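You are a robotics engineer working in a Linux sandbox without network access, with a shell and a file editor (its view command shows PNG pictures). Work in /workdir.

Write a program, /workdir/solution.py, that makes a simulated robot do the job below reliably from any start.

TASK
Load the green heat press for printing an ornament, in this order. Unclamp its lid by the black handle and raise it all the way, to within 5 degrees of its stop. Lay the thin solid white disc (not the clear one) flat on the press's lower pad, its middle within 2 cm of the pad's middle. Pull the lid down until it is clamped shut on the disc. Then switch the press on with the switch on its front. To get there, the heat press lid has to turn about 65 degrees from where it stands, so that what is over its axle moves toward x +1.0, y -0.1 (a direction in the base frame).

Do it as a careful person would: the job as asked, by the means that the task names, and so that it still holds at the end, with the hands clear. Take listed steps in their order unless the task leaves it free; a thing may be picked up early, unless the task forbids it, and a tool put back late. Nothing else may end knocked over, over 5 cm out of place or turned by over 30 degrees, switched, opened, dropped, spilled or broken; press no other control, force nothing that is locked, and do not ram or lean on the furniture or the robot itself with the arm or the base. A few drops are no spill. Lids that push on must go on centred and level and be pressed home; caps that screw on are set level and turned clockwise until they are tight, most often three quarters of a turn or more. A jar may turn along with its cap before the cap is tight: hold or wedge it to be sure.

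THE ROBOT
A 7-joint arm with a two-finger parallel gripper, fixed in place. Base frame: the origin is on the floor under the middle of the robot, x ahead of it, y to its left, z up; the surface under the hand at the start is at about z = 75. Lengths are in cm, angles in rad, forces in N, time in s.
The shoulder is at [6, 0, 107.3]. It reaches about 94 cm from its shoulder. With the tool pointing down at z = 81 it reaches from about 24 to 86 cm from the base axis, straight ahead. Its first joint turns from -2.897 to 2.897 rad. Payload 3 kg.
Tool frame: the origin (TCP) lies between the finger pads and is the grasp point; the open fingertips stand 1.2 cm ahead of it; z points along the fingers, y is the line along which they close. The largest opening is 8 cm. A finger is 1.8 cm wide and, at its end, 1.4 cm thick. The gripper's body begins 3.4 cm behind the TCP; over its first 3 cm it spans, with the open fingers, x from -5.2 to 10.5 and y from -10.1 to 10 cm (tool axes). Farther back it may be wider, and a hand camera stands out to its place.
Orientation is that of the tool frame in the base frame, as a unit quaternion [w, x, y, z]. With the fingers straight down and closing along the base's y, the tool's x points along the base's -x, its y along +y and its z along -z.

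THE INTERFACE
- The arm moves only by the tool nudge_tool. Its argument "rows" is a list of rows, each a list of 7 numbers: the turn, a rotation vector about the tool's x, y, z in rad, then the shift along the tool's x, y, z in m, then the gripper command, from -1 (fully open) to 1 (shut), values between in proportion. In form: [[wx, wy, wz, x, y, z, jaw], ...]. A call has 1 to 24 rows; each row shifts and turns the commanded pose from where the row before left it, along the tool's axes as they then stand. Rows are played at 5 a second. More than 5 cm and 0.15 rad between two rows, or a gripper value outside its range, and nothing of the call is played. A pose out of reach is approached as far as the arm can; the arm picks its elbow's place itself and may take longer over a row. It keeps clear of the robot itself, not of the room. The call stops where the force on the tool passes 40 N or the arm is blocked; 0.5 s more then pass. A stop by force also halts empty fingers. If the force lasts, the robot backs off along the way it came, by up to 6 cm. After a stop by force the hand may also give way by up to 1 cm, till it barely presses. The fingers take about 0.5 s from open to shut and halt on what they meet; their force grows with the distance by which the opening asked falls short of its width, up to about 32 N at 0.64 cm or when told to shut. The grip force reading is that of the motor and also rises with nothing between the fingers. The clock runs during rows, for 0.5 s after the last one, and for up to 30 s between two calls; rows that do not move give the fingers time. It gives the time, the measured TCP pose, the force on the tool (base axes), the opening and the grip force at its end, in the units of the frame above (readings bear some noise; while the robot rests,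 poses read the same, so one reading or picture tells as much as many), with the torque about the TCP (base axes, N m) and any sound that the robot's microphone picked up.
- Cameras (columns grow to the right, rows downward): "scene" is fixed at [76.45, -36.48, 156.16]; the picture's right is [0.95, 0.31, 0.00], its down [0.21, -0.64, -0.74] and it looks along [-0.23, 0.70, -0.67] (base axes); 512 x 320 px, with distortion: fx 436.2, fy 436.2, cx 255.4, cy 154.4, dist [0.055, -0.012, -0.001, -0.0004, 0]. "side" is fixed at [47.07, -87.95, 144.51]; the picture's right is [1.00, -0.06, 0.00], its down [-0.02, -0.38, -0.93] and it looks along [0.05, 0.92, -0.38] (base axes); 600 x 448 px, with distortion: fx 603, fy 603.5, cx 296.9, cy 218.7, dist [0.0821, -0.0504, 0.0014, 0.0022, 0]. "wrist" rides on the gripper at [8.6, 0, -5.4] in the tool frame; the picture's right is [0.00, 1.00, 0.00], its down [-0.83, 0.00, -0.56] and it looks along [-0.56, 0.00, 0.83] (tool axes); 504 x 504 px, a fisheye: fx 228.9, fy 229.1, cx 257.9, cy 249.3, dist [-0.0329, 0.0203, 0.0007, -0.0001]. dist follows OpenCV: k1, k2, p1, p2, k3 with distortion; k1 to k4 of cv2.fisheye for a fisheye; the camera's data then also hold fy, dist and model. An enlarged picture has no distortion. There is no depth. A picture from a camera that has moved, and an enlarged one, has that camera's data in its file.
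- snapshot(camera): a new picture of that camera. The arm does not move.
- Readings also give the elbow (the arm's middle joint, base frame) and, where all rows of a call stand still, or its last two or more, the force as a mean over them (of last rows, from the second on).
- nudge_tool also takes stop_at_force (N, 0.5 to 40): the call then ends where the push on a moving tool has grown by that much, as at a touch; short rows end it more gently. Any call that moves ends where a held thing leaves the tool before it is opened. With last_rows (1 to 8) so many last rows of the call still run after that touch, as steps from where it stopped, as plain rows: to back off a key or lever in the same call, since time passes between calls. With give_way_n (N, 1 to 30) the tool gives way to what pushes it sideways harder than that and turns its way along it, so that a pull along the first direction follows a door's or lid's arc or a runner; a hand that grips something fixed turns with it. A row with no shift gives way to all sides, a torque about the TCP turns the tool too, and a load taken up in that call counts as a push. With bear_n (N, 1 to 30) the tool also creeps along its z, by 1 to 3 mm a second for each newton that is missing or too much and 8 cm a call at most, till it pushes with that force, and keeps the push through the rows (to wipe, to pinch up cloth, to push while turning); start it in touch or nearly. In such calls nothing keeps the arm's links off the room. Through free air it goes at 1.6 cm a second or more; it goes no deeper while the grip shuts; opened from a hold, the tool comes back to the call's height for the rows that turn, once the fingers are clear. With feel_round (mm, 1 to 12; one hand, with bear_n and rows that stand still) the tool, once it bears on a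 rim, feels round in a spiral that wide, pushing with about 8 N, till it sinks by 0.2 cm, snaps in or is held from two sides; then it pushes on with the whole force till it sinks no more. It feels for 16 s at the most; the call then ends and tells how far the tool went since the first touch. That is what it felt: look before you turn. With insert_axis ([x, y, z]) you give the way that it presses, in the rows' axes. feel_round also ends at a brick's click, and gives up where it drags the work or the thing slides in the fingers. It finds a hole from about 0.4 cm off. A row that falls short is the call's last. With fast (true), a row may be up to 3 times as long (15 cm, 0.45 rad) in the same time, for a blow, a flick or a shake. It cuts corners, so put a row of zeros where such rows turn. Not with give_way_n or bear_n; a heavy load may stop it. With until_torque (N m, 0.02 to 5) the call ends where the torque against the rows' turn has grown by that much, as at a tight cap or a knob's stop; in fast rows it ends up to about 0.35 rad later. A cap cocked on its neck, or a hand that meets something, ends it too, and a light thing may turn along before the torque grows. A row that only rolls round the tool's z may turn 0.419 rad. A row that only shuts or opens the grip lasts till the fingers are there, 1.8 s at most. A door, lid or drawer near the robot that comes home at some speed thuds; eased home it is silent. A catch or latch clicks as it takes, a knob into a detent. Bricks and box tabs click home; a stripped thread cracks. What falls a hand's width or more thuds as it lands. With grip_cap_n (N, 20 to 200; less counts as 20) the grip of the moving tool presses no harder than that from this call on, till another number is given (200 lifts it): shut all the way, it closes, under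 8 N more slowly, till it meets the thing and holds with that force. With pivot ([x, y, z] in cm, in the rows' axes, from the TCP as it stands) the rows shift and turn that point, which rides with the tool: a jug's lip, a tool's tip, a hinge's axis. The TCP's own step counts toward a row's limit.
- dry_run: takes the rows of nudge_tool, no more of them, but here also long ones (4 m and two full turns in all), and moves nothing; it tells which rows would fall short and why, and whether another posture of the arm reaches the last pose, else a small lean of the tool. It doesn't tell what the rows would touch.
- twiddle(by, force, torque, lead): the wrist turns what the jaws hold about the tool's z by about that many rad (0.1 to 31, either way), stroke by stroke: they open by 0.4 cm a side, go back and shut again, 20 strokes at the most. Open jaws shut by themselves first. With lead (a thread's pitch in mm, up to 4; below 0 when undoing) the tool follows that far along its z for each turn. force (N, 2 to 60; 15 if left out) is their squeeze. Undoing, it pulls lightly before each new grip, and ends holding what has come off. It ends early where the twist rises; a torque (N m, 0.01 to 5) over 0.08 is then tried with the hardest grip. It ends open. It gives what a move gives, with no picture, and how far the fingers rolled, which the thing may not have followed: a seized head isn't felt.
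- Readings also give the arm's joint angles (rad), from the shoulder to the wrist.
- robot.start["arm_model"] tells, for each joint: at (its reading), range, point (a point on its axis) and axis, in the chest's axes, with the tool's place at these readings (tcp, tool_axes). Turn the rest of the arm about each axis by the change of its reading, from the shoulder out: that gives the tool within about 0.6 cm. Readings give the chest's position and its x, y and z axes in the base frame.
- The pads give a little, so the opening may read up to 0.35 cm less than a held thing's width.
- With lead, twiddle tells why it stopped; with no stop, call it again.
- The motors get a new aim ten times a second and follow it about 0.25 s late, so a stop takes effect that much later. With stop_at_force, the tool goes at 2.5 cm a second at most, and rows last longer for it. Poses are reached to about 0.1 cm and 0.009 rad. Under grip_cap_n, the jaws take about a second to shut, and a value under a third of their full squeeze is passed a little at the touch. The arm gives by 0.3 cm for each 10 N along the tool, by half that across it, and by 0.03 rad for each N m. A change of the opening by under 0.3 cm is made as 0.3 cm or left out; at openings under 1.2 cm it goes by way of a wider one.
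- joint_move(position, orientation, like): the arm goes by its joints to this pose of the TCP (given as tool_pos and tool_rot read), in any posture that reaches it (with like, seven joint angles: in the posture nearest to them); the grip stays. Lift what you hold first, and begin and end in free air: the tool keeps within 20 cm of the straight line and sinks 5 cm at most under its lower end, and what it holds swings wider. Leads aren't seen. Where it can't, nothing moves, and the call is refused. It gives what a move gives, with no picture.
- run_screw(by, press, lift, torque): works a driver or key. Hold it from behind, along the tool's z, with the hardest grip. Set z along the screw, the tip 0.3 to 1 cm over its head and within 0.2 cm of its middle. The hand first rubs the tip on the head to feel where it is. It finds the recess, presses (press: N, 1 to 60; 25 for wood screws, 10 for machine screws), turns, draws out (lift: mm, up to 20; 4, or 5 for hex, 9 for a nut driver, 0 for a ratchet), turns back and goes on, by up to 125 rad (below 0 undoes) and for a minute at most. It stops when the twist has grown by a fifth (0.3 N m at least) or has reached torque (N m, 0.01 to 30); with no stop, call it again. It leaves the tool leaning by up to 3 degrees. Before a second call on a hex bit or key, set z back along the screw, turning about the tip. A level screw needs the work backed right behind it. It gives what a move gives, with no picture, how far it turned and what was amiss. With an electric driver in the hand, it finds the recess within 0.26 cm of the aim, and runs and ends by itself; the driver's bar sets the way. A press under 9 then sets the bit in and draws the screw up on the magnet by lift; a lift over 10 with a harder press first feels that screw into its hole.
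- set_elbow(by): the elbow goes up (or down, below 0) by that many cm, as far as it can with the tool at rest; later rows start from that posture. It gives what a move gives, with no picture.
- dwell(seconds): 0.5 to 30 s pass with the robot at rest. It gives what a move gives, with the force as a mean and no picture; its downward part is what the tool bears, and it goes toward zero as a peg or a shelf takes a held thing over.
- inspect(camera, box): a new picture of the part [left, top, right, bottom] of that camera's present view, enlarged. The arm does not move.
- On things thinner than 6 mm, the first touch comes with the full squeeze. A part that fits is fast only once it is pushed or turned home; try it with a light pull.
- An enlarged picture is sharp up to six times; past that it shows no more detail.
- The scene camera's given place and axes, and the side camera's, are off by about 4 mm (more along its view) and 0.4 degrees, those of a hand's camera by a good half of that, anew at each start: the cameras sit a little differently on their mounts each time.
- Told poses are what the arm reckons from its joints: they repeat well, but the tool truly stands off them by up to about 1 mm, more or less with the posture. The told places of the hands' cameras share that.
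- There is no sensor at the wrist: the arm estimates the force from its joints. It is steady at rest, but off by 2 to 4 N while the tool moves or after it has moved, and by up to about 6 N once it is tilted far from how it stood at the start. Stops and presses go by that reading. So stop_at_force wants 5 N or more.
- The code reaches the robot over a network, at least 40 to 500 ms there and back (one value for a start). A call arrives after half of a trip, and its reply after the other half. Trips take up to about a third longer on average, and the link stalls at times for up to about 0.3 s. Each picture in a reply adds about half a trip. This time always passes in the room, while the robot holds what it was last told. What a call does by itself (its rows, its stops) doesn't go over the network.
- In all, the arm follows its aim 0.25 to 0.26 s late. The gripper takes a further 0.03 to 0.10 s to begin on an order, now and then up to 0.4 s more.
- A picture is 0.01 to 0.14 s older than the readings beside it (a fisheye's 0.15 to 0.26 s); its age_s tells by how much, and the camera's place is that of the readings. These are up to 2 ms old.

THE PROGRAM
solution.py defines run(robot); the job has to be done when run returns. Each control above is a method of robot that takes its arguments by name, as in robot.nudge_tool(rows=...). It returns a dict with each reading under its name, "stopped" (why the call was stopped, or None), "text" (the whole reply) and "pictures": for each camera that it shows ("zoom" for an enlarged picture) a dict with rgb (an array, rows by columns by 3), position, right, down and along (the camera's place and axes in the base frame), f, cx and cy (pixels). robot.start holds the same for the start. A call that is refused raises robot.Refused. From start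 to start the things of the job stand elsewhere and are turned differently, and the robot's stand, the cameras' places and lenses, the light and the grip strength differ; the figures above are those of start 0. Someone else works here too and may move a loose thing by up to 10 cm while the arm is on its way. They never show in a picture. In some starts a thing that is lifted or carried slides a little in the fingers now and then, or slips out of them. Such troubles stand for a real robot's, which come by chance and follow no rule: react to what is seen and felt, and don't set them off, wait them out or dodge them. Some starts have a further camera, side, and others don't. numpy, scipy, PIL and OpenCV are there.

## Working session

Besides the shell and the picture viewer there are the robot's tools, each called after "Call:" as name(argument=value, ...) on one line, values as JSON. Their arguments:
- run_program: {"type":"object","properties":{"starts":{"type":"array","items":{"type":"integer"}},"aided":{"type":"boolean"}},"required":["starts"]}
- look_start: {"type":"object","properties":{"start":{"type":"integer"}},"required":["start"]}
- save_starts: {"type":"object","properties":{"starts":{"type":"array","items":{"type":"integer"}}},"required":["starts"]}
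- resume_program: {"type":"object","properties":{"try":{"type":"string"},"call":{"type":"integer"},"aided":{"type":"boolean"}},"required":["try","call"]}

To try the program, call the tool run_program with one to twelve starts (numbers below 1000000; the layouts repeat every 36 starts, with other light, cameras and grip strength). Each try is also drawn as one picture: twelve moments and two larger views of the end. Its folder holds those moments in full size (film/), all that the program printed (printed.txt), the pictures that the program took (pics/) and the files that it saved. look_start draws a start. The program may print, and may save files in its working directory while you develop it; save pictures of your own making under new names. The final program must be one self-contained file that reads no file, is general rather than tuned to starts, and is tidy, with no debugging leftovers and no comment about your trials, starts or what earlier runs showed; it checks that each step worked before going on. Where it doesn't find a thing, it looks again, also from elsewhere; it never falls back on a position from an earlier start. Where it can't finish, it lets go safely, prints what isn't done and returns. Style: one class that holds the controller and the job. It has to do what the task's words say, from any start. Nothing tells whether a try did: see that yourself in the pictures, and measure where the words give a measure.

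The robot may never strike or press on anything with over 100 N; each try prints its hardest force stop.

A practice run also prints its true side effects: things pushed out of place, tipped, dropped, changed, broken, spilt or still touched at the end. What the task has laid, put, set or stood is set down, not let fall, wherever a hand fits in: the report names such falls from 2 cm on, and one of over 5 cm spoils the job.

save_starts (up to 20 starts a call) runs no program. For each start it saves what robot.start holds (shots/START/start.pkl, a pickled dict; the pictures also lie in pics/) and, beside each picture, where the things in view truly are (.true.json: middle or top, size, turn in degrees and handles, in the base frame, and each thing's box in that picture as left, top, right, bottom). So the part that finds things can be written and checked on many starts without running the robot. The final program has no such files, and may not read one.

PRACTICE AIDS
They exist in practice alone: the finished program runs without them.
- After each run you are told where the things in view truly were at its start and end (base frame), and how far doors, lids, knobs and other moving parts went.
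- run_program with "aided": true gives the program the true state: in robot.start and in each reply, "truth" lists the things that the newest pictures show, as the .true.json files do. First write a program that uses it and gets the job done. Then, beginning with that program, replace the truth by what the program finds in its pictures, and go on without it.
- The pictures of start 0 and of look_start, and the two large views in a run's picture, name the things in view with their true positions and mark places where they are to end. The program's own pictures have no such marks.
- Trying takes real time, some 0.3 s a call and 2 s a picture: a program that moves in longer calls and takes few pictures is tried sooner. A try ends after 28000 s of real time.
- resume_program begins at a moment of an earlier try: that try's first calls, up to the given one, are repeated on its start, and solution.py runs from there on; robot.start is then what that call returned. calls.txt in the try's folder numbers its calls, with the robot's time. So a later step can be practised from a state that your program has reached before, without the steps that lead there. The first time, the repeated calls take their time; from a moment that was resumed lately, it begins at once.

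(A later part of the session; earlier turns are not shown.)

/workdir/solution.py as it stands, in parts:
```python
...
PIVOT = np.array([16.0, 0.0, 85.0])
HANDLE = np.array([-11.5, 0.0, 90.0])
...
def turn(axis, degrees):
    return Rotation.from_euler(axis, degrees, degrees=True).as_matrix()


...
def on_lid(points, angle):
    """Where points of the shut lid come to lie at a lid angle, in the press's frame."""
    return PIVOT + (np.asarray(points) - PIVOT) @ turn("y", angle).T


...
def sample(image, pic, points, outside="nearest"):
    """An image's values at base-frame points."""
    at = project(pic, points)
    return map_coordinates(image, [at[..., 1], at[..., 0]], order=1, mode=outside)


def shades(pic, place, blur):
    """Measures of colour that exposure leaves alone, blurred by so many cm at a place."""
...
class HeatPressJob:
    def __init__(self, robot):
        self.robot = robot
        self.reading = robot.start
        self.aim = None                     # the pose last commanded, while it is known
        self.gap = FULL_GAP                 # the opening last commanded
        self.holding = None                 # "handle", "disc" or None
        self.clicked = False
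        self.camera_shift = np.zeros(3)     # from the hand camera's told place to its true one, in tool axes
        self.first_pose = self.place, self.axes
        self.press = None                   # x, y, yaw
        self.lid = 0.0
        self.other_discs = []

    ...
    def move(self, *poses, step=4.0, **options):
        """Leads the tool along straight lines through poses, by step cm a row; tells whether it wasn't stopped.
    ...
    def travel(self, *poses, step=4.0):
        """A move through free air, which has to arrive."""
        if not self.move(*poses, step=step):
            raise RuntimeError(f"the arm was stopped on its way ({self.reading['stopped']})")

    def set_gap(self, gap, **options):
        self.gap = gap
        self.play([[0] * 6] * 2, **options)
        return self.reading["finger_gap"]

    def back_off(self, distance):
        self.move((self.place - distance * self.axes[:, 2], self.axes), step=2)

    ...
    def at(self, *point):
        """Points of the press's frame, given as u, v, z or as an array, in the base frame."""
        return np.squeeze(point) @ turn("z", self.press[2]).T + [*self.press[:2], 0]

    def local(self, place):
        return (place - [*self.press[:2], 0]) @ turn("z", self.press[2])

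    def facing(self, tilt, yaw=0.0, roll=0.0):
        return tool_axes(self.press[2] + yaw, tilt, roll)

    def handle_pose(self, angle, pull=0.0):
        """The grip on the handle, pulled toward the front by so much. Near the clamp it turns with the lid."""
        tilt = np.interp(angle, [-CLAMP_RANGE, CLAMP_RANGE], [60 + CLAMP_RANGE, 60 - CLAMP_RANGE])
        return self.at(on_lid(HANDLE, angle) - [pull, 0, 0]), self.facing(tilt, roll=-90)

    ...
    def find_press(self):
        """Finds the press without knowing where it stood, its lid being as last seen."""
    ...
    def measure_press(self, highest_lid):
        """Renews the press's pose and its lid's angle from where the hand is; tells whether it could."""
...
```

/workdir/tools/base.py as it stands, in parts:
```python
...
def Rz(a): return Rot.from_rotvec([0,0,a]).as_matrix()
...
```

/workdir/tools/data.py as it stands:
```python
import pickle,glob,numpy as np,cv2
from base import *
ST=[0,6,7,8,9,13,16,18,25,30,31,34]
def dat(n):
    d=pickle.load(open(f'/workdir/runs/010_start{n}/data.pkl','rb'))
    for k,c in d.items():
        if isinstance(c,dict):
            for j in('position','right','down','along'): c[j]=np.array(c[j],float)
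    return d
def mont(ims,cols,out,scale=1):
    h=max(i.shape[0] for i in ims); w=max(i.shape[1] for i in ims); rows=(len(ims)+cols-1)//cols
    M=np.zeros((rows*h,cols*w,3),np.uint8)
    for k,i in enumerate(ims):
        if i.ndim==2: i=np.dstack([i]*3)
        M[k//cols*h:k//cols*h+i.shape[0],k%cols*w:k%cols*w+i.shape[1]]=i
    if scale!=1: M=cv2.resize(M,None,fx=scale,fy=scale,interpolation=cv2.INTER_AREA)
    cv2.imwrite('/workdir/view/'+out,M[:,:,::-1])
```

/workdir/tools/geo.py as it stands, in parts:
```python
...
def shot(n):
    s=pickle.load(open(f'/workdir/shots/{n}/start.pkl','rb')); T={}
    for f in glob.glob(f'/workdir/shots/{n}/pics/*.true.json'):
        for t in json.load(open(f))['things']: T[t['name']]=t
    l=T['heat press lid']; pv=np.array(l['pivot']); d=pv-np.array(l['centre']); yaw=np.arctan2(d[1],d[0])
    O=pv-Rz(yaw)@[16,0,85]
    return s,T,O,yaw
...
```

Call:
run_program(starts=[0,6,7,9,14,16])

```text
start 0: the program ran to its end; ended at 159 s after 79 calls; force stops 0; side effects: none; picture: runs/012_start0/film.png
truly, at the start (base frame, cm): heat press lid middle [77.0, 32.4, 84.0], turned to -0.0 degrees (shut 0.0, open 65.0); white print blank middle [48.7, 16.5, 75.1], turned 111.0 degrees; heat press switch middle [66.5, 28.7, 77.1], slid to 0.0 (shut 0.0, open 1.4); start key middle [83.0, -1.0, 98.7], slid to -0.0 (shut 0.0, open 0.2); engraver switch middle [78.3, -6.3, 95.0], slid to 0.0 (shut 0.0, open 1.4); laser engraver middle [89.0, -1.0, 86.8], turned -90.0 degrees
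truly, at the end (base frame, cm): heat press lid middle [77.0, 32.3, 84.1], turned to 0.1 degrees (shut 0.0, open 65.0); white print blank middle [76.1, 32.3, 81.1], turned 111.0 degrees; heat press switch middle [66.4, 27.2, 77.1], slid to 1.38 (shut 0.0, open 1.4); heat press middle [82.3, 32.0, 81.2], turned -93.0 degrees; start key middle [83.0, -1.0, 98.7], slid to -0.0 (shut 0.0, open 0.2); engraver switch middle [78.3, -6.3, 95.0], slid to 0.0 (shut 0.0, open 1.4)
truly, parts that move: heat press lid turns from 0 (shut) to 65 (open) degrees: -0 at the start, -0 to 65 on the way, 0.1 at the end; heat press switch slides from 0 (shut) to 14 (open) mm: 0 at the start, 0 to 13.8 on the way, 13.8 at the end; start key slides from 0 (shut) to 2 (open) mm: -0 at the start, -0 to -0 on the way, -0 at the end; engraver switch slides from 0 (shut) to 14 (open) mm: 0 at the start, 0 to 0 on the way, 0 at the end; engraver drawer slides from 0 (shut) to 155 (open) mm: 0 at the start, 0 to 0 on the way, 0 at the end
calib [ 0.04 -0.18 -0.02] 0.74
find [76.12 32.47 -3.44] 0.7
press [76.25 32.34 -3.44] 0.84 lid 0.0 0.67
slip [0.03 0.03 0.  ] 31.9
unclamp True [-10.87  -0.27  94.61] 2.37 [-2.3, -5.9, -5.3]
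top [  9.2   -0.02 112.02] [-0.9, -0.1, -1.0]
press [76.19 32.21 -3.1 ] 0.82 lid 64.7 0.39
disc [-52.87 -16.75  75.3 ] r 3.94 e 0.13 b 0.00
disc [-26.73 -17.11  75.3 ] r 3.73 e 0.94 b 0.09
calib [ 0.04 -0.23  0.02] 0.81
disc [-25.3  -10.99  75.3 ] r 3.67 e 0.88 b 0.24
calib [ 0.08 -0.19  0.02] 0.8
disc [-25.28 -10.86  75.3 ] r 3.67 e 0.88 b 0.13
touch -0.02 [-0.12 -0.01 -0.92]
carry True [-0.54  0.13 84.05] 7.44 None
down 0.02 7.44
press [76.14 32.17 -2.99] 0.81 lid 64.6 0.38
disc [-0.29 -0.02 81.3 ] r 3.75 e 0.99 b 0.36
shut [-11.49   0.    90.14] [-0.6, -4.6, 7.9] True
press [76.12 32.17 -3.1 ] 0.81 lid 0.1 0.53
press [76.04 32.26 -3.1 ] 0.8 lid 0.1 0.74
switch -0.03
in [-12.47  -6.32  77.95] [-50. -17. 126.]
slid [-12.65  -8.92  78.02] [-2.8, -0.4, -1.3] True
press [76.03 32.26 -3.1 ] 0.78 lid 0.1 0.74
switch 0.96
The disc is clamped in the press and the press is on.

start 6: the program ran to its end; ended at 133 s after 74 calls; force stops 0; side effects: none; picture: runs/012_start6/film.png
truly, at the start (base frame, cm): heat press lid middle [74.7, 40.5, 84.0], turned to -0.0 degrees (shut 0.0, open 65.0); white print blank middle [50.1, 7.0, 75.1], turned -107.0 degrees; heat press switch middle [64.9, 35.1, 77.1], slid to 0.0 (shut 0.0, open 1.4)
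truly, at the end (base frame, cm): heat press lid middle [74.6, 40.4, 84.1], turned to 0.1 degrees (shut 0.0, open 65.0); white print blank middle [73.7, 40.2, 81.1], turned -107.0 degrees; heat press switch middle [65.0, 33.6, 77.1], slid to 1.4 (shut 0.0, open 1.4); heat press middle [80.0, 41.0, 81.2], turned -84.0 degrees; start key middle [78.0, 9.0, 98.7], slid to -0.0 (shut 0.0, open 0.2); engraver switch middle [73.4, 3.7, 95.0], slid to 0.0 (shut 0.0, open 1.4); laser engraver middle [84.0, 9.0, 86.8], turned -90.0 degrees; engraver drawer middle [81.5, 9.0, 78.1], slid to 0.0 (shut 0.0, open 15.5); clear acrylic blank middle [64.5, -1.5, 75.1], turned -90.0 degrees
truly, parts that move: heat press lid turns from 0 (shut) to 65 (open) degrees: -0 at the start, -0 to 65 on the way, 0.1 at the end; heat press switch slides from 0 (shut) to 14 (open) mm: 0 at the start, 0 to 14 on the way, 14 at the end; engraver switch slides from 0 (shut) to 14 (open) mm: 0 at the start, 0 to 0 on the way, 0 at the end; start key slides from 0 (shut) to 2 (open) mm: -0 at the start, -0 to -0 on the way, -0 at the end; engraver drawer slides from 0 (shut) to 155 (open) mm: 0 at the start, 0 to 0 on the way, 0 at the end; turntable plate turns from 0 (shut) to 360 (open) degrees: 0 at the start, 0 to 0 on the way, 0 at the end; turntable switch slides from 0 (shut) to 14 (open) mm: 0 at the start, 0 to 0 on the way, 0 at the end
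calib [-0.2   0.01  0.2 ] 0.77
find [74.11 40.24  5.66] 0.67
press [74.07 40.41  5.55] 0.83 lid 0.2 0.66
slip [ 0.01  0.05 -0.12] 40.3
unclamp True [-10.82  -0.22  94.21] 2.38 [-6.0, -5.6, -7.9]
top [  9.1   -0.02 112.08] [-4.2, -1.7, -4.2]
press [74.01 40.17  6.  ] 0.79 lid 65.0 0.37
disc [-5.35  3.44 81.3 ] r 4.12 e 0.17 b -0.12
disc [-27.25 -30.59  75.3 ] r 3.75 e 0.95 b 0.11
calib [-0.18  0.02  0.2 ] 0.82
disc [-27.26 -30.48  75.3 ] r 3.72 e 0.88 b 0.15
touch 0.07 [-0.07  0.04 -1.02]
carry True [-0.44  0.1  83.81] 7.45 None
down 0.16 7.45
press [73.92 40.17  6.  ] 0.79 lid 65.0 0.39
disc [-0.27 -0.08 81.3 ] r 3.78 e 0.99 b 0.36
shut [-11.54   0.11  90.17] [-2.3, -5.5, 7.3] True
press [73.94 40.15  6.  ] 0.78 lid 0.2 0.54
press [73.94 40.19  6.11] 0.78 lid 0.2 0.72
switch -0.01
in [-12.45  -6.28  77.99] [-60.  -4. 118.]
slid [-12.52  -8.33  77.98] [1.4, 10.2, -3.0] True
press [73.97 40.15  6.  ] 0.79 lid 0.2 0.72
switch 1.0
The disc is clamped in the press and the press is on.

start 7: the program ran to its end; ended at 133 s after 74 calls; force stops 0; side effects: none; picture: runs/012_start7/film.png
truly, at the start (base frame, cm): heat press lid middle [73.6, 27.0, 84.0], turned to -0.0 degrees (shut 0.0, open 65.0); white print blank middle [39.6, 3.2, 75.1], turned 132.0 degrees; heat press switch middle [63.4, 22.7, 77.1], slid to 0.0 (shut 0.0, open 1.4)
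truly, at the end (base frame, cm): heat press lid middle [73.6, 26.9, 84.1], turned to 0.1 degrees (shut 0.0, open 65.0); white print blank middle [72.7, 26.7, 81.1], turned 132.0 degrees; heat press switch middle [63.3, 21.2, 77.1], slid to 1.4 (shut 0.0, open 1.4); heat press middle [79.0, 26.9, 81.2], turned -90.0 degrees; start key middle [78.0, -1.0, 98.7], slid to -0.0 (shut 0.0, open 0.2); engraver switch middle [73.3, -6.3, 95.0], slid to 0.0 (shut 0.0, open 1.4); laser engraver middle [84.0, -1.0, 86.8], turned -90.0 degrees; clear acrylic blank middle [64.5, -11.5, 75.1], turned -90.0 degrees; engraver drawer middle [81.5, -1.0, 78.1], slid to 0.0 (shut 0.0, open 15.5)
truly, parts that move: heat press lid turns from 0 (shut) to 65 (open) degrees: -0 at the start, -0 to 65 on the way, 0.1 at the end; heat press switch slides from 0 (shut) to 14 (open) mm: 0 at the start, 0 to 14 on the way, 14 at the end; engraver switch slides from 0 (shut) to 14 (open) mm: 0 at the start, 0 to 0 on the way, 0 at the end; start key slides from 0 (shut) to 2 (open) mm: -0 at the start, -0 to -0 on the way, -0 at the end; engraver drawer slides from 0 (shut) to 155 (open) mm: 0 at the start, 0 to 0 on the way, 0 at the end; turntable switch slides from 0 (shut) to 14 (open) mm: 0 at the start, 0 to 0 on the way, 0 at the end; turntable plate turns from 0 (shut) to 360 (open) degrees: 0 at the start, 0 to 0 on the way, 0 at the end
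calib [ 0.22  0.19 -0.3 ] 0.71
find [73.   26.99  0.03] 0.77
press [73.13 27.01 -0.08] 0.85 lid 0.1 0.73
slip [ 0.03  0.08 -0.04] 44.4
unclamp True [-10.85  -0.16  94.29] 2.36 [-4.7, -5.0, -3.9]
top [  8.99  -0.04 112.1 ] [-0.7, 3.1, -0.1]
press [72.96 26.75  0.14] 0.86 lid 65.4 0.41
disc [-5.43  3.56 81.3 ] r 4.05 e 0.16 b -0.10
disc [-33.36 -23.54  75.3 ] r 3.73 e 0.96 b 0.11
calib [ 0.25  0.2  -0.31] 0.85
disc [-33.46 -23.47  75.3 ] r 3.71 e 0.92 b 0.19
touch 0.1 [-0.05  0.   -1.05]
carry True [-0.42 -0.02 83.98] 7.44 None
down 0.18 7.44
press [72.94 26.81  0.14] 0.84 lid 65.3 0.42
disc [-0.16 -0.14 81.3 ] r 3.76 e 0.99 b 0.32
shut [-11.55   0.03  90.12] [3.0, 2.1, 13.5] True
press [72.83 26.79  0.14] 0.84 lid 0.1 0.46
press [72.77 26.92  0.25] 0.81 lid 0.1 0.78
switch -0.0
in [-12.56  -6.25  77.95] [-55.   0. 122.]
slid [-12.71  -8.68  78.01] [-0.9, 4.1, 0.8] True
press [72.79 26.9   0.14] 0.82 lid 0.1 0.78
switch 1.0
The disc is clamped in the press and the press is on.

start 9: the program ran to its end; ended at 158 s after 99 calls; force stops 0; side effects: none; picture: runs/012_start9/film.png
truly, at the start (base frame, cm): heat press lid middle [31.1, -76.5, 84.0], turned to -0.0 degrees (shut 0.0, open 65.0); white print blank middle [27.7, -60.9, 75.1], turned 75.0 degrees; heat press switch middle [27.3, -66.1, 77.1], slid to 0.0 (shut 0.0, open 1.4); engraver switch middle [-1.3, -78.3, 95.0], slid to 0.0 (shut 0.0, open 1.4); start key middle [4.0, -83.0, 98.7], slid to -0.0 (shut 0.0, open 0.2)
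truly, at the end (base frame, cm): heat press lid middle [31.0, -76.5, 84.1], turned to 0.1 degrees (shut 0.0, open 65.0); white print blank middle [31.0, -75.4, 81.1], turned 75.0 degrees; heat press switch middle [25.8, -66.0, 77.1], slid to 1.4 (shut 0.0, open 1.4); heat press middle [30.7, -81.9, 81.2], turned 177.0 degrees; start key middle [4.0, -83.0, 98.7], slid to -0.0 (shut 0.0, open 0.2); engraver switch middle [-1.3, -78.3, 95.0], slid to 0.0 (shut 0.0, open 1.4); clear acrylic blank middle [-6.5, -69.5, 75.1], turned 180.0 degrees; laser engraver middle [4.0, -89.0, 86.8], turned 180.0 degrees; engraver drawer middle [4.0, -86.5, 78.1], slid to 0.0 (shut 0.0, open 15.5)
truly, parts that move: heat press lid turns from 0 (shut) to 65 (open) degrees: -0 at the start, -0 to 65 on the way, 0.1 at the end; heat press switch slides from 0 (shut) to 14 (open) mm: 0 at the start, 0 to 14 on the way, 14 at the end; engraver switch slides from 0 (shut) to 14 (open) mm: 0 at the start, 0 to 0 on the way, 0 at the end; start key slides from 0 (shut) to 2 (open) mm: -0 at the start, -0 to -0 on the way, -0 at the end; engraver drawer slides from 0 (shut) to 155 (open) mm: 0 at the start, 0 to 0 on the way, 0 at the end; turntable switch slides from 0 (shut) to 14 (open) mm: 0 at the start, 0 to 0 on the way, 0 at the end
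calib [ 0.5   0.26 -0.38] 0.68
find [ 30.87 -75.77 -93.49] 0.73
press [ 31.08 -75.75 -93.6 ] 0.83 lid 0.1 0.69
slip [-0.01  0.02 -0.08] 40.9
unclamp True [-10.79  -0.13  94.65] 2.38 [-0.8, -2.7, -7.5]
top [  9.26   0.11 112.12] [-2.1, 4.3, -1.4]
press [ 31.02 -75.67 -93.15] 0.83 lid 65.1 0.39
disc [-7.57 -4.89 81.3 ] r 4.20 e 0.22 b -0.01
disc [-48.66 -11.08  75.3 ] r 3.98 e 0.08 b -0.00
disc [-14.55  -4.17  75.3 ] r 3.75 e 0.97 b 0.19
calib [ 0.55  0.3  -0.39] 0.6
disc [-13.61   3.07  75.3 ] r 3.78 e 0.95 b 0.24
calib [ 0.5   0.26 -0.36] 0.51
disc [-13.62   2.99  75.3 ] r 3.76 e 0.91 b 0.23
touch 0.17 [-0.12  0.   -1.11]
carry False [-16.78  -1.52  79.76] 5.15 stopped in row 12: the held thing left the tool; the commanded pose is now the measured one
press [ 30.98 -75.71 -93.27] 0.82 lid 65.1 0.39
disc [-7.62 -4.98 81.3 ] r 4.13 e 0.23 b -0.00
disc [-19.1   -1.16  75.3 ] r 3.73 e 0.98 b 0.18
calib [ 0.53  0.3  -0.35] 0.7
disc [-19.09  -1.05  75.3 ] r 3.75 e 0.90 b 0.22
touch 0.14 [-0.07 -0.03 -1.09]
carry True [-0.45  0.   83.99] 7.36 None
down 0.27 7.36
press [ 31.02 -75.69 -93.27] 0.84 lid 65.1 0.39
disc [-0.41  0.03 81.3 ] r 3.76 e 0.99 b 0.36
shut [-11.48  -0.03  90.19] [-1.7, -3.9, 13.7] True
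press [ 31.23 -75.67 -93.72] 0.81 lid 0.2 0.53
press [ 30.96 -75.81 -93.27] 0.78 lid 0.2 0.75
switch -0.02
in [-12.4   -6.15  77.98] [-44. -40. 113.]
slid [-12.5   -8.36  78.02] [8.3, -3.6, -1.4] True
press [ 30.96 -75.84 -93.27] 0.77 lid 0.2 0.75
switch 0.99
The disc is clamped in the press and the press is on.

start 14: the program ran to its end; ended at 129 s after 73 calls; force stops 0; side effects: none; picture: runs/012_start14/film.png
truly, at the start (base frame, cm): heat press lid middle [80.5, 33.7, 84.0], turned to -0.0 degrees (shut 0.0, open 65.0); white print blank middle [59.8, 26.9, 75.1], turned 14.0 degrees; heat press switch middle [70.7, 28.3, 77.1], slid to 0.0 (shut 0.0, open 1.4); engraver switch middle [78.3, -1.3, 95.0], slid to 0.0 (shut 0.0, open 1.4); start key middle [83.0, 4.0, 98.7], slid to -0.0 (shut 0.0, open 0.2)
truly, at the end (base frame, cm): heat press lid middle [80.4, 33.7, 84.1], turned to 0.1 degrees (shut 0.0, open 65.0); white print blank middle [79.6, 33.5, 81.1], turned 14.0 degrees; heat press switch middle [70.9, 26.9, 77.1], slid to 1.4 (shut 0.0, open 1.4); heat press middle [85.8, 34.3, 81.2], turned -84.0 degrees; start key middle [83.0, 4.0, 98.7], slid to -0.0 (shut 0.0, open 0.2); engraver switch middle [78.3, -1.3, 95.0], slid to 0.0 (shut 0.0, open 1.4); laser engraver middle [89.0, 4.0, 86.8], turned -90.0 degrees; engraver drawer middle [86.5, 4.0, 78.1], slid to 0.0 (shut 0.0, open 15.5); clear acrylic blank middle [69.5, -6.5, 75.1], turned -90.0 degrees
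truly, parts that move: heat press lid turns from 0 (shut) to 65 (open) degrees: -0 at the start, -0 to 65 on the way, 0.1 at the end; heat press switch slides from 0 (shut) to 14 (open) mm: 0 at the start, 0 to 14 on the way, 14 at the end; engraver switch slides from 0 (shut) to 14 (open) mm: 0 at the start, 0 to 0 on the way, 0 at the end; start key slides from 0 (shut) to 2 (open) mm: -0 at the start, -0 to -0 on the way, -0 at the end; engraver drawer slides from 0 (shut) to 155 (open) mm: 0 at the start, 0 to 0 on the way, 0 at the end; turntable switch slides from 0 (shut) to 14 (open) mm: 0 at the start, 0 to 0 on the way, 0 at the end; turntable plate turns from 0 (shut) to 360 (open) degrees: 0 at the start, 0 to 0 on the way, 0 at the end
calib [-0.25 -0.05  0.15] 0.77
find [79.61 33.61  6.48] 0.73
press [79.76 33.61  6.37] 0.83 lid 0.2 0.66
slip [ 0.02  0.09 -0.09] 25.0
unclamp True [-11.    -0.11  95.25] 2.38 [-6.5, -3.7, -2.6]
top [  9.3   -0.   112.03] [-1.1, 2.0, -2.7]
press [79.71 33.48  6.59] 0.81 lid 64.8 0.39
disc [-5.35  3.45 81.3 ] r 4.12 e 0.17 b -0.12
disc [-20.74  -4.39  75.3 ] r 3.73 e 0.97 b 0.15
calib [-0.26  0.    0.14] 0.78
disc [-20.59  -4.3   75.3 ] r 3.69 e 0.88 b 0.20
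touch 0.02 [ 0.02 -0.03 -0.97]
carry True [-0.48  0.02 83.95] 7.41 None
down 0.13 7.4
press [79.69 33.56  6.48] 0.84 lid 64.7 0.39
disc [-0.18 -0.06 81.3 ] r 3.76 e 0.99 b 0.37
shut [-11.49   0.04  90.13] [-2.2, -0.3, 5.1] True
press [79.69 33.56  6.59] 0.82 lid 0.2 0.55
press [79.69 33.65  6.59] 0.78 lid 0.2 0.73
switch -0.01
in [-12.54  -6.28  77.89] [-57.  -4. 121.]
slid [-12.59  -8.4   77.94] [2.9, 10.0, -0.7] True
press [79.82 33.63  6.59] 0.78 lid 0.2 0.73
switch 0.98
The disc is clamped in the press and the press is on.

start 16: the program ran to its end; ended at 145 s after 73 calls; force stops 0; side effects: none; picture: runs/012_start16/film.png
truly, at the start (base frame, cm): heat press lid middle [82.6, -23.3, 84.0], turned to -0.0 degrees (shut 0.0, open 65.0); white print blank middle [36.8, -30.4, 75.1], turned -111.0 degrees; heat press switch middle [72.9, -17.8, 77.1], slid to 0.0 (shut 0.0, open 1.4)
truly, at the end (base frame, cm): heat press lid middle [82.5, -23.3, 84.1], turned to 0.1 degrees (shut 0.0, open 65.0); white print blank middle [82.0, -22.6, 81.1], turned -111.0 degrees; heat press switch middle [71.8, -18.7, 77.1], slid to 1.4 (shut 0.0, open 1.4); heat press middle [85.8, -27.6, 81.2], turned -142.0 degrees; start key middle [65.1, -52.3, 98.7], slid to -0.0 (shut 0.0, open 0.2)
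truly, parts that move: heat press lid turns from 0 (shut) to 65 (open) degrees: -0 at the start, -0 to 65 on the way, 0.1 at the end; heat press switch slides from 0 (shut) to 14 (open) mm: 0 at the start, 0 to 14 on the way, 14 at the end; engraver switch slides from 0 (shut) to 14 (open) mm: 0 at the start, 0 to 0 on the way, 0 at the end; start key slides from 0 (shut) to 2 (open) mm: -0 at the start, -0 to -0 on the way, -0 at the end; engraver drawer slides from 0 (shut) to 155 (open) mm: 0 at the start, 0 to 0 on the way, 0 at the end; turntable switch slides from 0 (shut) to 14 (open) mm: 0 at the start, 0 to 0 on the way, 0 at the end; turntable plate turns from 0 (shut) to 360 (open) degrees: 0 at the start, 0 to 0 on the way, 0 at the end
calib [-0.16  0.01  0.02] 0.77
find [ 82.21 -22.85 -53.1 ] 0.66
press [ 82.14 -22.81 -53.1 ] 0.84 lid 0.1 0.67
slip [ 0.    0.04 -0.03] 21.8
unclamp True [-10.87  -0.23  94.96] 2.38 [-7.1, -0.9, -4.6]
top [  9.19  -0.03 112.1 ] [-1.6, 3.4, -1.2]
press [ 82.18 -22.87 -52.88] 0.81 lid 65.1 0.41
disc [-21.47 -40.59  75.3 ] r 3.71 e 0.97 b 0.18
calib [-0.16 -0.01  0.01] 0.85
disc [-21.42 -40.71  75.3 ] r 3.70 e 0.89 b 0.20
touch 0.05 [-0.11  0.07 -0.99]
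carry True [-0.51  0.03 84.07] 7.38 None
down 0.14 7.38
press [ 82.18 -22.85 -52.77] 0.82 lid 65.2 0.4
disc [-0.2   0.08 81.3 ] r 3.77 e 0.99 b 0.37
shut [-11.5   -0.03  90.05] [-0.8, 0.8, 6.9] True
press [ 82.16 -22.87 -52.88] 0.83 lid 0.3 0.53
press [ 81.93 -22.64 -52.77] 0.77 lid 0.1 0.73
switch 0.0
in [-12.48  -6.3   78.02] [-58. -17. 118.]
slid [-12.65  -8.89  78.09] [-0.2, 2.7, 1.1] True
press [ 82.04 -22.87 -52.99] 0.76 lid 0.2 0.73
switch 1.0
The disc is clamped in the press and the press is on.
```

```bash
cd /workdir; cp solution.py tools/v1.py; cat > /tmp/x1.py <<'E'

def run(robot):
    j=HeatPressJob(robot); T={}
    def truth():
        t=robot.snapshot(camera='scene')['truth']
        for k in (t['things'] if isinstance(t,dict) else t): T[k['name']]=k
        return T['heat press lid']
    j.find_press(); j.gap=6
    j.travel((j.at(-25,-6,108),j.facing(30,roll=-55)))
    p,a=j.handle_pose(0); j.travel((p-10*a[:,2],a)); j.measure_press(9)
    for tilt,depth,pull in CASES:
        def pose(ang,pl=0):
            A=j.facing(tilt-ang,roll=-90); return j.at(on_lid(HANDLE,ang)-[pl,0,0])+depth*A[:,2],A
        p,A=pose(0); j.travel((p-4*A[:,2],A)); j.move((p,A),step=1); f0=np.array(j.reading['wrist_force']); q=j.reading['joint angles'] if 'joint angles' in j.reading else None
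        j.holding='handle'; j.set_gap(0); slip=j.place-p; print('CASE',tilt,depth,pull,'grip',j.reading['grasp_force'],q,j.local(np.array(j.reading['elbow'])).round(0))
        def arc(a0,a1): return [(lambda r:(r[0]+slip,r[1]))(pose(x,np.interp(x,[0,3,6,9],[0,pull,pull,.2]))) for x in np.arange(a0+.5,a1+.01,.5)]
        for a0,a1 in SPLIT:
            ok=j.move(*arc(a0,a1)); F=(np.array(j.reading['wrist_force'])-f0)@turn('z',j.press[2]); l=truth(); pv=j.local(np.array(l['pivot']))
            h=j.at(on_lid(HANDLE,l['now'])+pv-PIVOT)
            print(' a',a1,ok,'F',F.round(0),'lid',l['now'],'pv',(pv-PIVOT).round(2),'h in tool',((h-j.place)@j.axes).round(2),'dev',(j.local(j.place)-j.local(j.aim[0])).round(2) if j.aim else '',j.reading['finger_gap'])
        j.set_gap(2.8); j.move(pose(9)); j.set_gap(0); j.move(*[pose(x) for x in np.linspace(9,-1,15)]); j.set_gap(6); j.holding=None; j.back_off(6)
E
(sed '/^def run(robot)/,$d' tools/v1.py; echo "CASES=[(60,0,.9),(60,.5,.9),(70,.5,.9),(70,.5,.5),(78,.5,.9),(78,.5,.5)]; SPLIT=[(0,3.5),(3.5,5),(5,9)]"; cat /tmp/x1.py) > solution.py
```

```text
(no output)
```

Call:
run_program(starts=[1], aided=true)

```text
start 1: the program ran to its end; ended at 154 s after 99 calls; force stops 1, the hardest at 40 N; side effects: none; picture: runs/013_start1/film.png
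truly, at the start (base frame, cm): heat press lid middle [73.6, 32.0, 84.0], turned to -0.0 degrees (shut 0.0, open 65.0); white print blank middle [55.3, 2.6, 75.1], turned 159.0 degrees; heat press switch middle [63.4, 27.7, 77.1], slid to 0.0 (shut 0.0, open 1.4)
truly, at the end (base frame, cm): heat press lid middle [73.5, 31.9, 84.0], turned to -0.0 degrees (shut 0.0, open 65.0); white print blank middle [55.3, 2.6, 75.1], turned 159.0 degrees; heat press switch middle [63.3, 27.5, 77.1], slid to 0.0 (shut 0.0, open 1.4); heat press middle [78.9, 31.9, 81.2], turned -90.0 degrees; start key middle [78.0, 4.0, 98.7], slid to -0.0 (shut 0.0, open 0.2); engraver switch middle [73.4, -1.3, 95.0], slid to 0.0 (shut 0.0, open 1.4); engraver drawer middle [81.5, 4.0, 78.1], slid to 0.0 (shut 0.0, open 15.5); laser engraver middle [84.0, 4.0, 86.8], turned -90.0 degrees; clear acrylic blank middle [64.5, -6.5, 75.1], turned -90.0 degrees
truly, parts that move: heat press lid turns from 0 (shut) to 65 (open) degrees: -0 at the start, -0 to 11.1 on the way, -0 at the end; heat press switch slides from 0 (shut) to 14 (open) mm: 0 at the start, 0 to 0 on the way, 0 at the end; engraver switch slides from 0 (shut) to 14 (open) mm: 0 at the start, 0 to 0 on the way, 0 at the end; start key slides from 0 (shut) to 2 (open) mm: -0 at the start, -0 to -0 on the way, -0 at the end; engraver drawer slides from 0 (shut) to 155 (open) mm: 0 at the start, 0 to 0 on the way, 0 at the end
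-0.19] 2.39
 a 5 True F [  0.  -3. -15.] lid 4.7 pv [ 0.16  0.02 -0.  ] h in tool [-0.07 -0.11  1.17] dev [ 0.02 -0.07  0.47] 2.37
 a 9 True F [-11.  -8.  -2.] lid 10.4 pv [ 0.16  0.02 -0.  ] h in tool [-0.02 -0.12  1.15] dev [-0.36 -0.03  1.3 ] 2.37
CASE 60 0.5 0.9 grip 22.0 [0.447, 0.424, 0.143, 2.107, -2.135, 0.642, 0.93] [-49. -22. 133.]
 a 3.5 True F [  5.   2. -28.] lid 0.0 pv [ 0.16  0.02 -0.  ] h in tool [-0.15 -0.1   0.28] dev [ 0.04 -0.13 -1.29] 2.37
 a 5 True F [  1.  -2. -30.] lid 1.2 pv [0.36 0.03 0.1 ] h in tool [-0.16  0.28  0.55] dev [ 0.17 -0.14 -0.84] 2.37
 a 9 True F [-12.  -9.   1.] lid 10.3 pv [ 0.16  0.02 -0.  ] h in tool [-0.07 -0.14  0.6 ] dev [-0.33 -0.06  1.2 ] 2.39
CASE 70 0.5 0.9 grip 21.9 [0.478, 0.438, 0.155, 2.154, -2.278, 0.85, 1.084] [-49. -22. 133.]
 a 3.5 True F [  7.   3. -29.] lid 0.2 pv [ 0.16  0.02 -0.  ] h in tool [-0.16 -0.13  0.21] dev [ 0.1  -0.12 -1.37] 2.39
 a 5 True F [  3.   1. -30.] lid 1.7 pv [ 0.16  0.02 -0.  ] h in tool [-0.17 -0.13  0.25] dev [ 0.03 -0.13 -1.33] 2.37
 a 9 True F [-5. -5. -3.] lid 9.8 pv [ 0.16  0.02 -0.  ] h in tool [-0.15 -0.11  0.35] dev [-0.23 -0.12  0.72] 2.37
CASE 70 0.5 0.5 grip 22.1 [0.469, 0.44, 0.166, 2.155, -2.274, 0.857, 1.079] [-49. -22. 132.]
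 a 3.5 True F [  6.   2. -30.] lid 0.8 pv [ 0.16  0.02 -0.  ] h in tool [-0.12 -0.11 -0.3 ] dev [ 0.11 -0.07 -1.24] 2.37
 a 5 True F [ 10.  -0. -17.] lid 4.3 pv [ 0.16  0.02 -0.  ] h in tool [-0.14 -0.14 -0.17] dev [ 0.18 -0.09 -0.25] 2.39
 a 9 True F [ 6. -2. -6.] lid 9.5 pv [ 0.16  0.02 -0.  ] h in tool [-0.16 -0.16 -0.13] dev [ 0.   -0.11  0.34] 2.37
CASE 78 0.5 0.9 grip 22.5 [0.492, 0.464, 0.171, 2.185, -2.358, 1.028, 1.164] [-49. -21. 132.]
 a 3.5 True F [ 10.  -0. -30.] lid 0.9 pv [ 0.06  0.02 -0.  ] h in tool [-0.21 -0.08 -0.04] dev [ 0.29 -0.1  -1.13] 2.39
 a 5 True F [  9.  -0. -29.] lid 2.6 pv [ 0.06  0.02 -0.  ] h in tool [-0.19 -0.08 -0.02] dev [ 0.26 -0.09 -1.01] 2.39
 a 9 True F [-9. -7. -3.] lid 8.8 pv [ 0.06  0.02 -0.  ] h in tool [-0.2  -0.08  0.03] dev [-0.23 -0.1   0.08] 2.39
CASE 78 0.5 0.5 grip 22.1 [0.489, 0.468, 0.178, 2.185, -2.351, 1.038, 1.159] [-48. -21. 132.]
 a 3.5 True F [ 13.   4. -28.] lid 2.8 pv [ 0.06  0.02 -0.  ] h in tool [-0.2  -0.1  -0.27] dev [ 0.28 -0.12 -0.31] 2.37
 a 5 True F [ 13.   3. -15.] lid 5.6 pv [ 0.06  0.02 -0.  ] h in tool [-0.21 -0.1  -0.22] dev [ 0.39 -0.13  0.32] 2.37
 a 9 True F [ 6.  0. -8.] lid 10.3 pv [ 0.06  0.02 -0.  ] h in tool [-0.2  -0.14 -0.19] dev [ 0.18 -0.12  0.63] 2.37
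```

```bash
cd /workdir; head -8 runs/013_start1/printed.txt; grep -n -i "stop" runs/013_start1/calls.txt | head; sed -n '1,4p' runs/013_start1/calls.txt | cut -c1-200; wc -l runs/013_start1/calls.txt
```

```text
calib [-0.3  -0.24  0.19] 0.73
find [72.86 31.92 -0.15] 0.71
press [72.84 32.05 -0.26] 0.82 lid 0.0 0.68
CASE 60 0 0.9 grip 22.0 [0.456, 0.41, 0.136, 2.119, -2.135, 0.637, 0.939] [-49. -22. 133.]
 a 3.5 True F [  3.  -0. -28.] lid 1.9 pv [ 0.16  0.02 -0.  ] h in tool [-0.09 -0.08  1.08] dev [-0.04 -0.09 -0.19] 2.39
 a 5 True F [  0.  -3. -15.] lid 4.7 pv [ 0.16  0.02 -0.  ] h in tool [-0.07 -0.11  1.17] dev [ 0.02 -0.07  0.47] 2.37
 a 9 True F [-11.  -8.  -2.] lid 10.4 pv [ 0.16  0.02 -0.  ] h in tool [-0.02 -0.12  1.15] dev [-0.36 -0.03  1.3 ] 2.37
CASE 60 0.5 0.9 grip 22.0 [0.447, 0.424, 0.143, 2.107, -2.135, 0.642, 0.93] [-49. -22. 133.]
1 0.1 s snapshot
2 0.3 s snapshot
3 0.5 s snapshot
4 2.6 s nudge_tool
99 runs/013_start1/calls.txt
```

```bash
cd /workdir; sed -i 's/                self.aim = None\n                return False/X/' tools/v1.py; python - <<'E'
s=open('/workdir/tools/v1.py').read()
s=s.replace('''                self.aim = None
''','''                self.aim = None
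                if "as much as was asked" not in self.reading["stopped"]: print("STOP", self.reading["stopped"][:90], self.local(self.place).round(1))
''')
open('/workdir/tools/v1.py','w').write(s)
x=open('/tmp/x1.py').read()
x=x.replace("j.move(*[pose(x) for x in np.linspace(9,-1,15)]); j.set_gap(6)","""
        for a0,a1 in CL:
            ok=j.move(*[pose(x) for x in np.arange(a0-.5,a1-.01,-.5)]); F=(np.array(j.reading['wrist_force'])-f0)@turn('z',j.press[2]); l=truth(); pv=j.local(np.array(l['pivot'])); h=j.at(on_lid(HANDLE,l['now'])+pv-PIVOT)
            print('  c',a1,ok,'F',F.round(0),'lid',l['now'],'pv',(pv-PIVOT).round(2)[[0,2]],'h',((h-j.place)@j.axes).round(2)[2],j.clicked)
        j.clicked=False; j.set_gap(6)""").replace("j.set_gap(0); \n","j.set_gap(0)\n")
open('/tmp/x2.py','w').write(x)
E
(sed '/^def run(robot)/,$d' tools/v1.py; echo "CASES=[(74,.5,.5),(74,.5,.3),(78,.5,.5)]; SPLIT=[(0,3.5),(3.5,9)]; CL=[(9,3),(3,-1)]"; cat /tmp/x2.py) > solution.py
```

```text
(no output)
```

Call:
run_program(starts=[16,7], aided=true)

```text
start 16: the program ran to its end; ended at 87 s after 57 calls; force stops 0; side effects: none; picture: runs/014_start16/film.png
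truly, at the start (base frame, cm): heat press lid middle [82.6, -23.3, 84.0], turned to -0.0 degrees (shut 0.0, open 65.0); white print blank middle [36.8, -30.4, 75.1], turned -111.0 degrees; heat press switch middle [72.9, -17.8, 77.1], slid to 0.0 (shut 0.0, open 1.4)
truly, at the end (base frame, cm): heat press lid middle [82.4, -23.4, 84.0], turned to -0.0 degrees (shut 0.0, open 65.0); white print blank middle [36.8, -30.4, 75.1], turned -111.0 degrees; heat press switch middle [72.6, -17.9, 77.1], slid to 0.0 (shut 0.0, open 1.4); heat press middle [85.7, -27.6, 81.2], turned -142.0 degrees; start key middle [65.1, -52.3, 98.7], slid to -0.0 (shut 0.0, open 0.2)
truly, parts that move: heat press lid turns from 0 (shut) to 65 (open) degrees: -0 at the start, -0 to 9.7 on the way, -0 at the end; heat press switch slides from 0 (shut) to 14 (open) mm: 0 at the start, 0 to 0 on the way, 0 at the end; engraver switch slides from 0 (shut) to 14 (open) mm: 0 at the start, 0 to 0 on the way, 0 at the end; start key slides from 0 (shut) to 2 (open) mm: -0 at the start, -0 to -0 on the way, -0 at the end; engraver drawer slides from 0 (shut) to 155 (open) mm: 0 at the start, 0 to 0 on the way, 0 at the end
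calib [-0.16  0.01  0.04] 0.77
find [ 82.19 -22.83 -52.99] 0.65
press [ 82.1  -22.83 -53.1 ] 0.84 lid 0.1 0.67
CASE 74 0.5 0.5 grip 22.7 [-0.093, 0.621, 0.051, 1.878, -2.0, 0.962, 0.956] [-47. -28. 128.]
 a 3.5 True F [  4.   3. -30.] lid 0.1 pv [0.02 0.23 0.  ] h in tool [-0.35 -0.01 -0.35] dev [ 0.06 -0.13 -1.59] 2.38
 a 9 True F [ 3. -2. -7.] lid 9.1 pv [0.02 0.23 0.  ] h in tool [-0.4  -0.03 -0.23] dev [ 0.01 -0.18  0.12] 2.38
  c 3 True F [ -3.   1. -22.] lid 1.4 pv [0.02 0.  ] h -0.75 False
  c -1 True F [-4. -6. -0.] lid -0.0 pv [0.02 0.  ] h -0.74 True
CASE 74 0.5 0.3 grip 22.1 [-0.075, 0.623, 0.031, 1.874, -1.99, 0.958, 0.958] [-48. -28. 128.]
 a 3.5 True F [  4.   2. -30.] lid 0.6 pv [0.02 0.23 0.  ] h in tool [-0.17 -0.03 -0.7 ] dev [ 0.09  0.01 -1.42] 2.38
 a 9 True F [ 4. -1. -6.] lid 9.3 pv [0.02 0.23 0.  ] h in tool [-0.21 -0.05 -0.69] dev [ 0.32 -0.03  0.08] 2.38
  c 3 True F [  6.   4. -14.] lid 0.9 pv [0.02 0.  ] h -0.78 False
  c -1 True F [7. 1. 7.] lid -0.0 pv [0.02 0.  ] h -0.79 True
CASE 78 0.5 0.5 grip 21.9 [-0.038, 0.635, 0.003, 1.883, -2.037, 1.016, 1.014] [-48. -27. 128.]
 a 3.5 True F [ 12.   5. -31.] lid 0.5 pv [0.02 0.23 0.  ] h in tool [-0.36 -0.03 -0.62] dev [ 0.21 -0.14 -1.44] 2.38
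 a 9 True F [ 6.  2. -8.] lid 8.7 pv [0.02 0.23 0.  ] h in tool [-0.35 -0.06 -0.62] dev [ 0.16 -0.13 -0.19] 2.38
  c 3 True F [  1.  -0. -18.] lid 1.5 pv [0.02 0.  ] h -0.67 False
  c -1 True F [ 1. -5. -1.] lid -0.0 pv [0.02 0.  ] h -0.7 True

start 7: the program ran to its end; ended at 81 s after 57 calls; force stops 3, the hardest at 43 N; side effects: none; picture: runs/014_start7/film.png
truly, at the start (base frame, cm): heat press lid middle [73.6, 27.0, 84.0], turned to -0.0 degrees (shut 0.0, open 65.0); white print blank middle [39.6, 3.2, 75.1], turned 132.0 degrees; heat press switch middle [63.4, 22.7, 77.1], slid to 0.0 (shut 0.0, open 1.4)
truly, at the end (base frame, cm): heat press lid middle [73.2, 26.7, 84.0], turned to -0.0 degrees (shut 0.0, open 65.0); white print blank middle [39.6, 3.2, 75.1], turned 132.0 degrees; heat press switch middle [63.0, 22.3, 77.1], slid to 0.0 (shut 0.0, open 1.4); heat press middle [78.6, 26.8, 81.2], turned -89.0 degrees; start key middle [78.0, -1.0, 98.7], slid to -0.0 (shut 0.0, open 0.2); engraver switch middle [73.3, -6.3, 95.0], slid to 0.0 (shut 0.0, open 1.4); engraver drawer middle [81.5, -1.0, 78.1], slid to 0.0 (shut 0.0, open 15.5); laser engraver middle [84.0, -1.0, 86.8], turned -90.0 degrees; clear acrylic blank middle [64.5, -11.5, 75.1], turned -90.0 degrees
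truly, parts that move: heat press lid turns from 0 (shut) to 65 (open) degrees: -0 at the start, -0 to 10.2 on the way, -0 at the end; heat press switch slides from 0 (shut) to 14 (open) mm: 0 at the start, 0 to 0 on the way, 0 at the end; engraver switch slides from 0 (shut) to 14 (open) mm: 0 at the start, 0 to 0 on the way, 0 at the end; start key slides from 0 (shut) to 2 (open) mm: -0 at the start, -0 to -0 on the way, -0 at the end; engraver drawer slides from 0 (shut) to 155 (open) mm: 0 at the start, 0 to 0 on the way, 0 at the end
calib [ 0.22  0.19 -0.3 ] 0.71
find [73.02 26.99  0.03] 0.77
press [73.15 27.03 -0.08] 0.85 lid 0.2 0.73
CASE 74 0.5 0.5 grip 43.1 [0.621, 0.398, -0.061, 2.243, -2.412, 0.873, 1.251] [-51. -16. 133.]
 a 3.5 True F [ 12.   4. -30.] lid 0.7 pv [-0.15 -0.01  0.  ] h in tool [-0.16  0.04 -0.82] dev [ 0.26 -0.11 -1.38] 2.29
 a 9 True F [ 2. -1. -6.] lid 8.5 pv [-0.15 -0.01  0.  ] h in tool [-0.15  0.02 -0.86] dev [ 0.2  -0.1  -0.34] 2.26
  c 3 True F [  5.   3. -17.] lid 1.3 pv [-0.15  0.  ] h -0.96 False
STOP stopped in row 8: the force on the tool passed its limit at 40 N (the readings are from af [-10.   -0.1  89.6]
  c -1 False F [-1.  0.  1.] lid -0.0 pv [-0.25  0.  ] h -1.82 True
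CASE 74 0.5 0.3 grip 43.5 [0.597, 0.396, -0.037, 2.243, -2.416, 0.876, 1.244] [-51. -16. 133.]
 a 3.5 True F [  8.   4. -30.] lid 1.3 pv [-0.25 -0.01  0.  ] h in tool [ 0.07  0.07 -0.95] dev [ 0.18 -0.02 -1.09] 2.23
 a 9 True F [ 24.   4. -14.] lid 9.8 pv [-0.25 -0.01  0.  ] h in tool [-0.06  0.04 -1.74] dev [ 1.15 -0.16 -0.06] 0.0
STOP stopped in row 2: the force on the tool passed its limit at 41 N (the readings are from af [-9.  -0.1 93.6]
  c 3 True F [ 26.   4. -18.] lid 2.0 pv [-0.25  0.  ] h -1.81 False
  c -1 True F [22.  3.  2.] lid -0.0 pv [-0.35  0.  ] h -1.78 True
CASE 78 0.5 0.5 grip 44.5 [0.585, 0.41, -0.009, 2.265, -2.447, 0.979, 1.271] [-50. -16. 133.]
 a 3.5 True F [ 14.   2. -32.] lid 0.8 pv [-0.45 -0.01  0.  ] h in tool [-0.17  0.04 -0.97] dev [ 0.24 -0.18 -1.34] 2.2
STOP stopped in row 13: the force on the tool passed its limit at 43 N (the readings are from a [-9.1 -0.2 93.6]
 a 9 False F [ 6. -0. -3.] lid 9.0 pv [-0.45 -0.01  0.  ] h in tool [-0.24  0.02 -1.79] dev  0.0
  c 3 True F [  1.  -1. -17.] lid 2.2 pv [-0.45  0.  ] h -0.94 False
  c -1 True F [19. -1. -6.] lid -0.0 pv [-0.55  0.  ] h -1.81 True
```

```bash
cd /workdir; cp tools/v1.py solution.py; export PYTHONPATH=$PYTHONPATH:tools; cat > /tmp/w1.py <<'E'
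from data import *
from geo import shot
import v1 as S
ims=[]
for n in range(36):
    s,T,O,yaw=shot(n); c=s['pictures']['wrist']
    for j in('position','right','down','along'): c[j]=np.array(c[j])
    L=S.shades(c,O+[0,0,75],.1)['light']; v=np.arange(2,35,.1); o=[]
    for u0 in(-14,-22,-30):
        U,V=np.meshgrid(np.arange(u0-2,u0+2,.3),v,indexing='ij'); P=np.stack([U,V,0*U+75],-1)@Rz(yaw).T+O
        pr=np.median(S.sample(L,c,P),0); d=pr[:-15]-pr[15:]; k=np.argmax(d>.3); k+=d[k:k+15].argmax(); o.append(round(v[k]+.75,1))
    t=T.get('white print blank'); print(n,*o,'disc',(Rz(yaw).T@(np.array(t['centre'])-O))[:2].round(0) if t else None,round(np.degrees(yaw)))
E
python /tmp/w1.py
```

```text
0 8.5 8.1 7.5 disc [-27. -18.] -3
1 14.7 14.8 14.8 disc [-18. -29.] 0
2 14.5 14.5 14.4 disc [-33.  -4.] 0
3 14.1 14.1 14.1 disc [-23. -12.] 0
4 14.8 14.7 14.7 disc [-31. -18.] 0
5 14.3 14.2 14.3 disc [-25. -19.] 0
6 12.6 13.4 14.4 disc [-27. -31.] 6
7 14.3 14.2 14.2 disc [-33. -24.] 0
8 10.5 9.9 9.3 disc [-14. -47.] -4
9 14.3 13.8 13.4 disc [-15.  -4.] -93
10 14.8 14.8 14.7 disc [-17. -13.] 0
11 14.1 14.0 14.0 disc [-32. -44.] 0
12 8.7 8.4 8.2 disc [-20. -50.] -2
13 14.0 13.9 14.0 disc [-24.  -8.] 0
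14 14.6 15.4 16.1 disc [-21.  -4.] 6
15 6.4 6.1 5.7 disc [-16. -49.] -3
16 7.6 6.5 5.4 disc [-21. -41.] -53
17 18.1 18.5 18.9 disc [-27. -28.] 3
18 14.7 14.7 14.7 disc [-14.  -5.] 0
19 14.0 13.8 13.9 disc [-33.  -8.] 0
20 14.0 14.0 14.1 disc [-20. -13.] 0
21 14.7 14.7 14.6 disc [-26. -34.] 0
22 14.4 14.4 14.4 disc [-28. -40.] 0
23 14.8 14.7 14.4 disc [-24.  -8.] -1
24 14.5 14.5 14.5 disc [-28.  -3.] 0
25 4.5 2.8 3.7 disc [-26. -28.] 45
26 18.0 17.4 16.9 disc [-21.  -4.] -4
27 14.7 14.6 14.6 disc [-20.  -2.] -45
28 15.0 15.1 15.0 disc [-16. -29.] 0
29 14.4 14.4 14.4 disc [-14. -19.] 0
30 14.3 14.3 14.4 disc [-21. -17.] 0
31 14.7 14.7 14.6 disc [-36. -39.] 0
32 11.3 10.8 10.4 disc [-15. -42.] -3
33 14.4 14.3 14.3 disc [-29.  -4.] 0
34 9.4 8.4 7.3 disc [-29. -22.] -7
35 16.3 15.5 14.8 disc [-23. -25.] -5
```

```bash
cd /workdir; (sed '/^def run(robot)/,$d' tools/v1.py; cat <<'E'
def run(robot):
    j=HeatPressJob(robot); j.find_press(); A=j.facing(0)
    for u,z in((-28,100),(-14,100),(0,100)):
        j.travel((j.at(u,-4,z),A)); ok=j.move((j.at(u,6,z),A),step=.25,stop_at_force=5)
        print(u,ok,j.local(j.place).round(2)); j.travel((j.at(u,-4,z),A))
E
) > solution.py
```

```text
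(no output)
```

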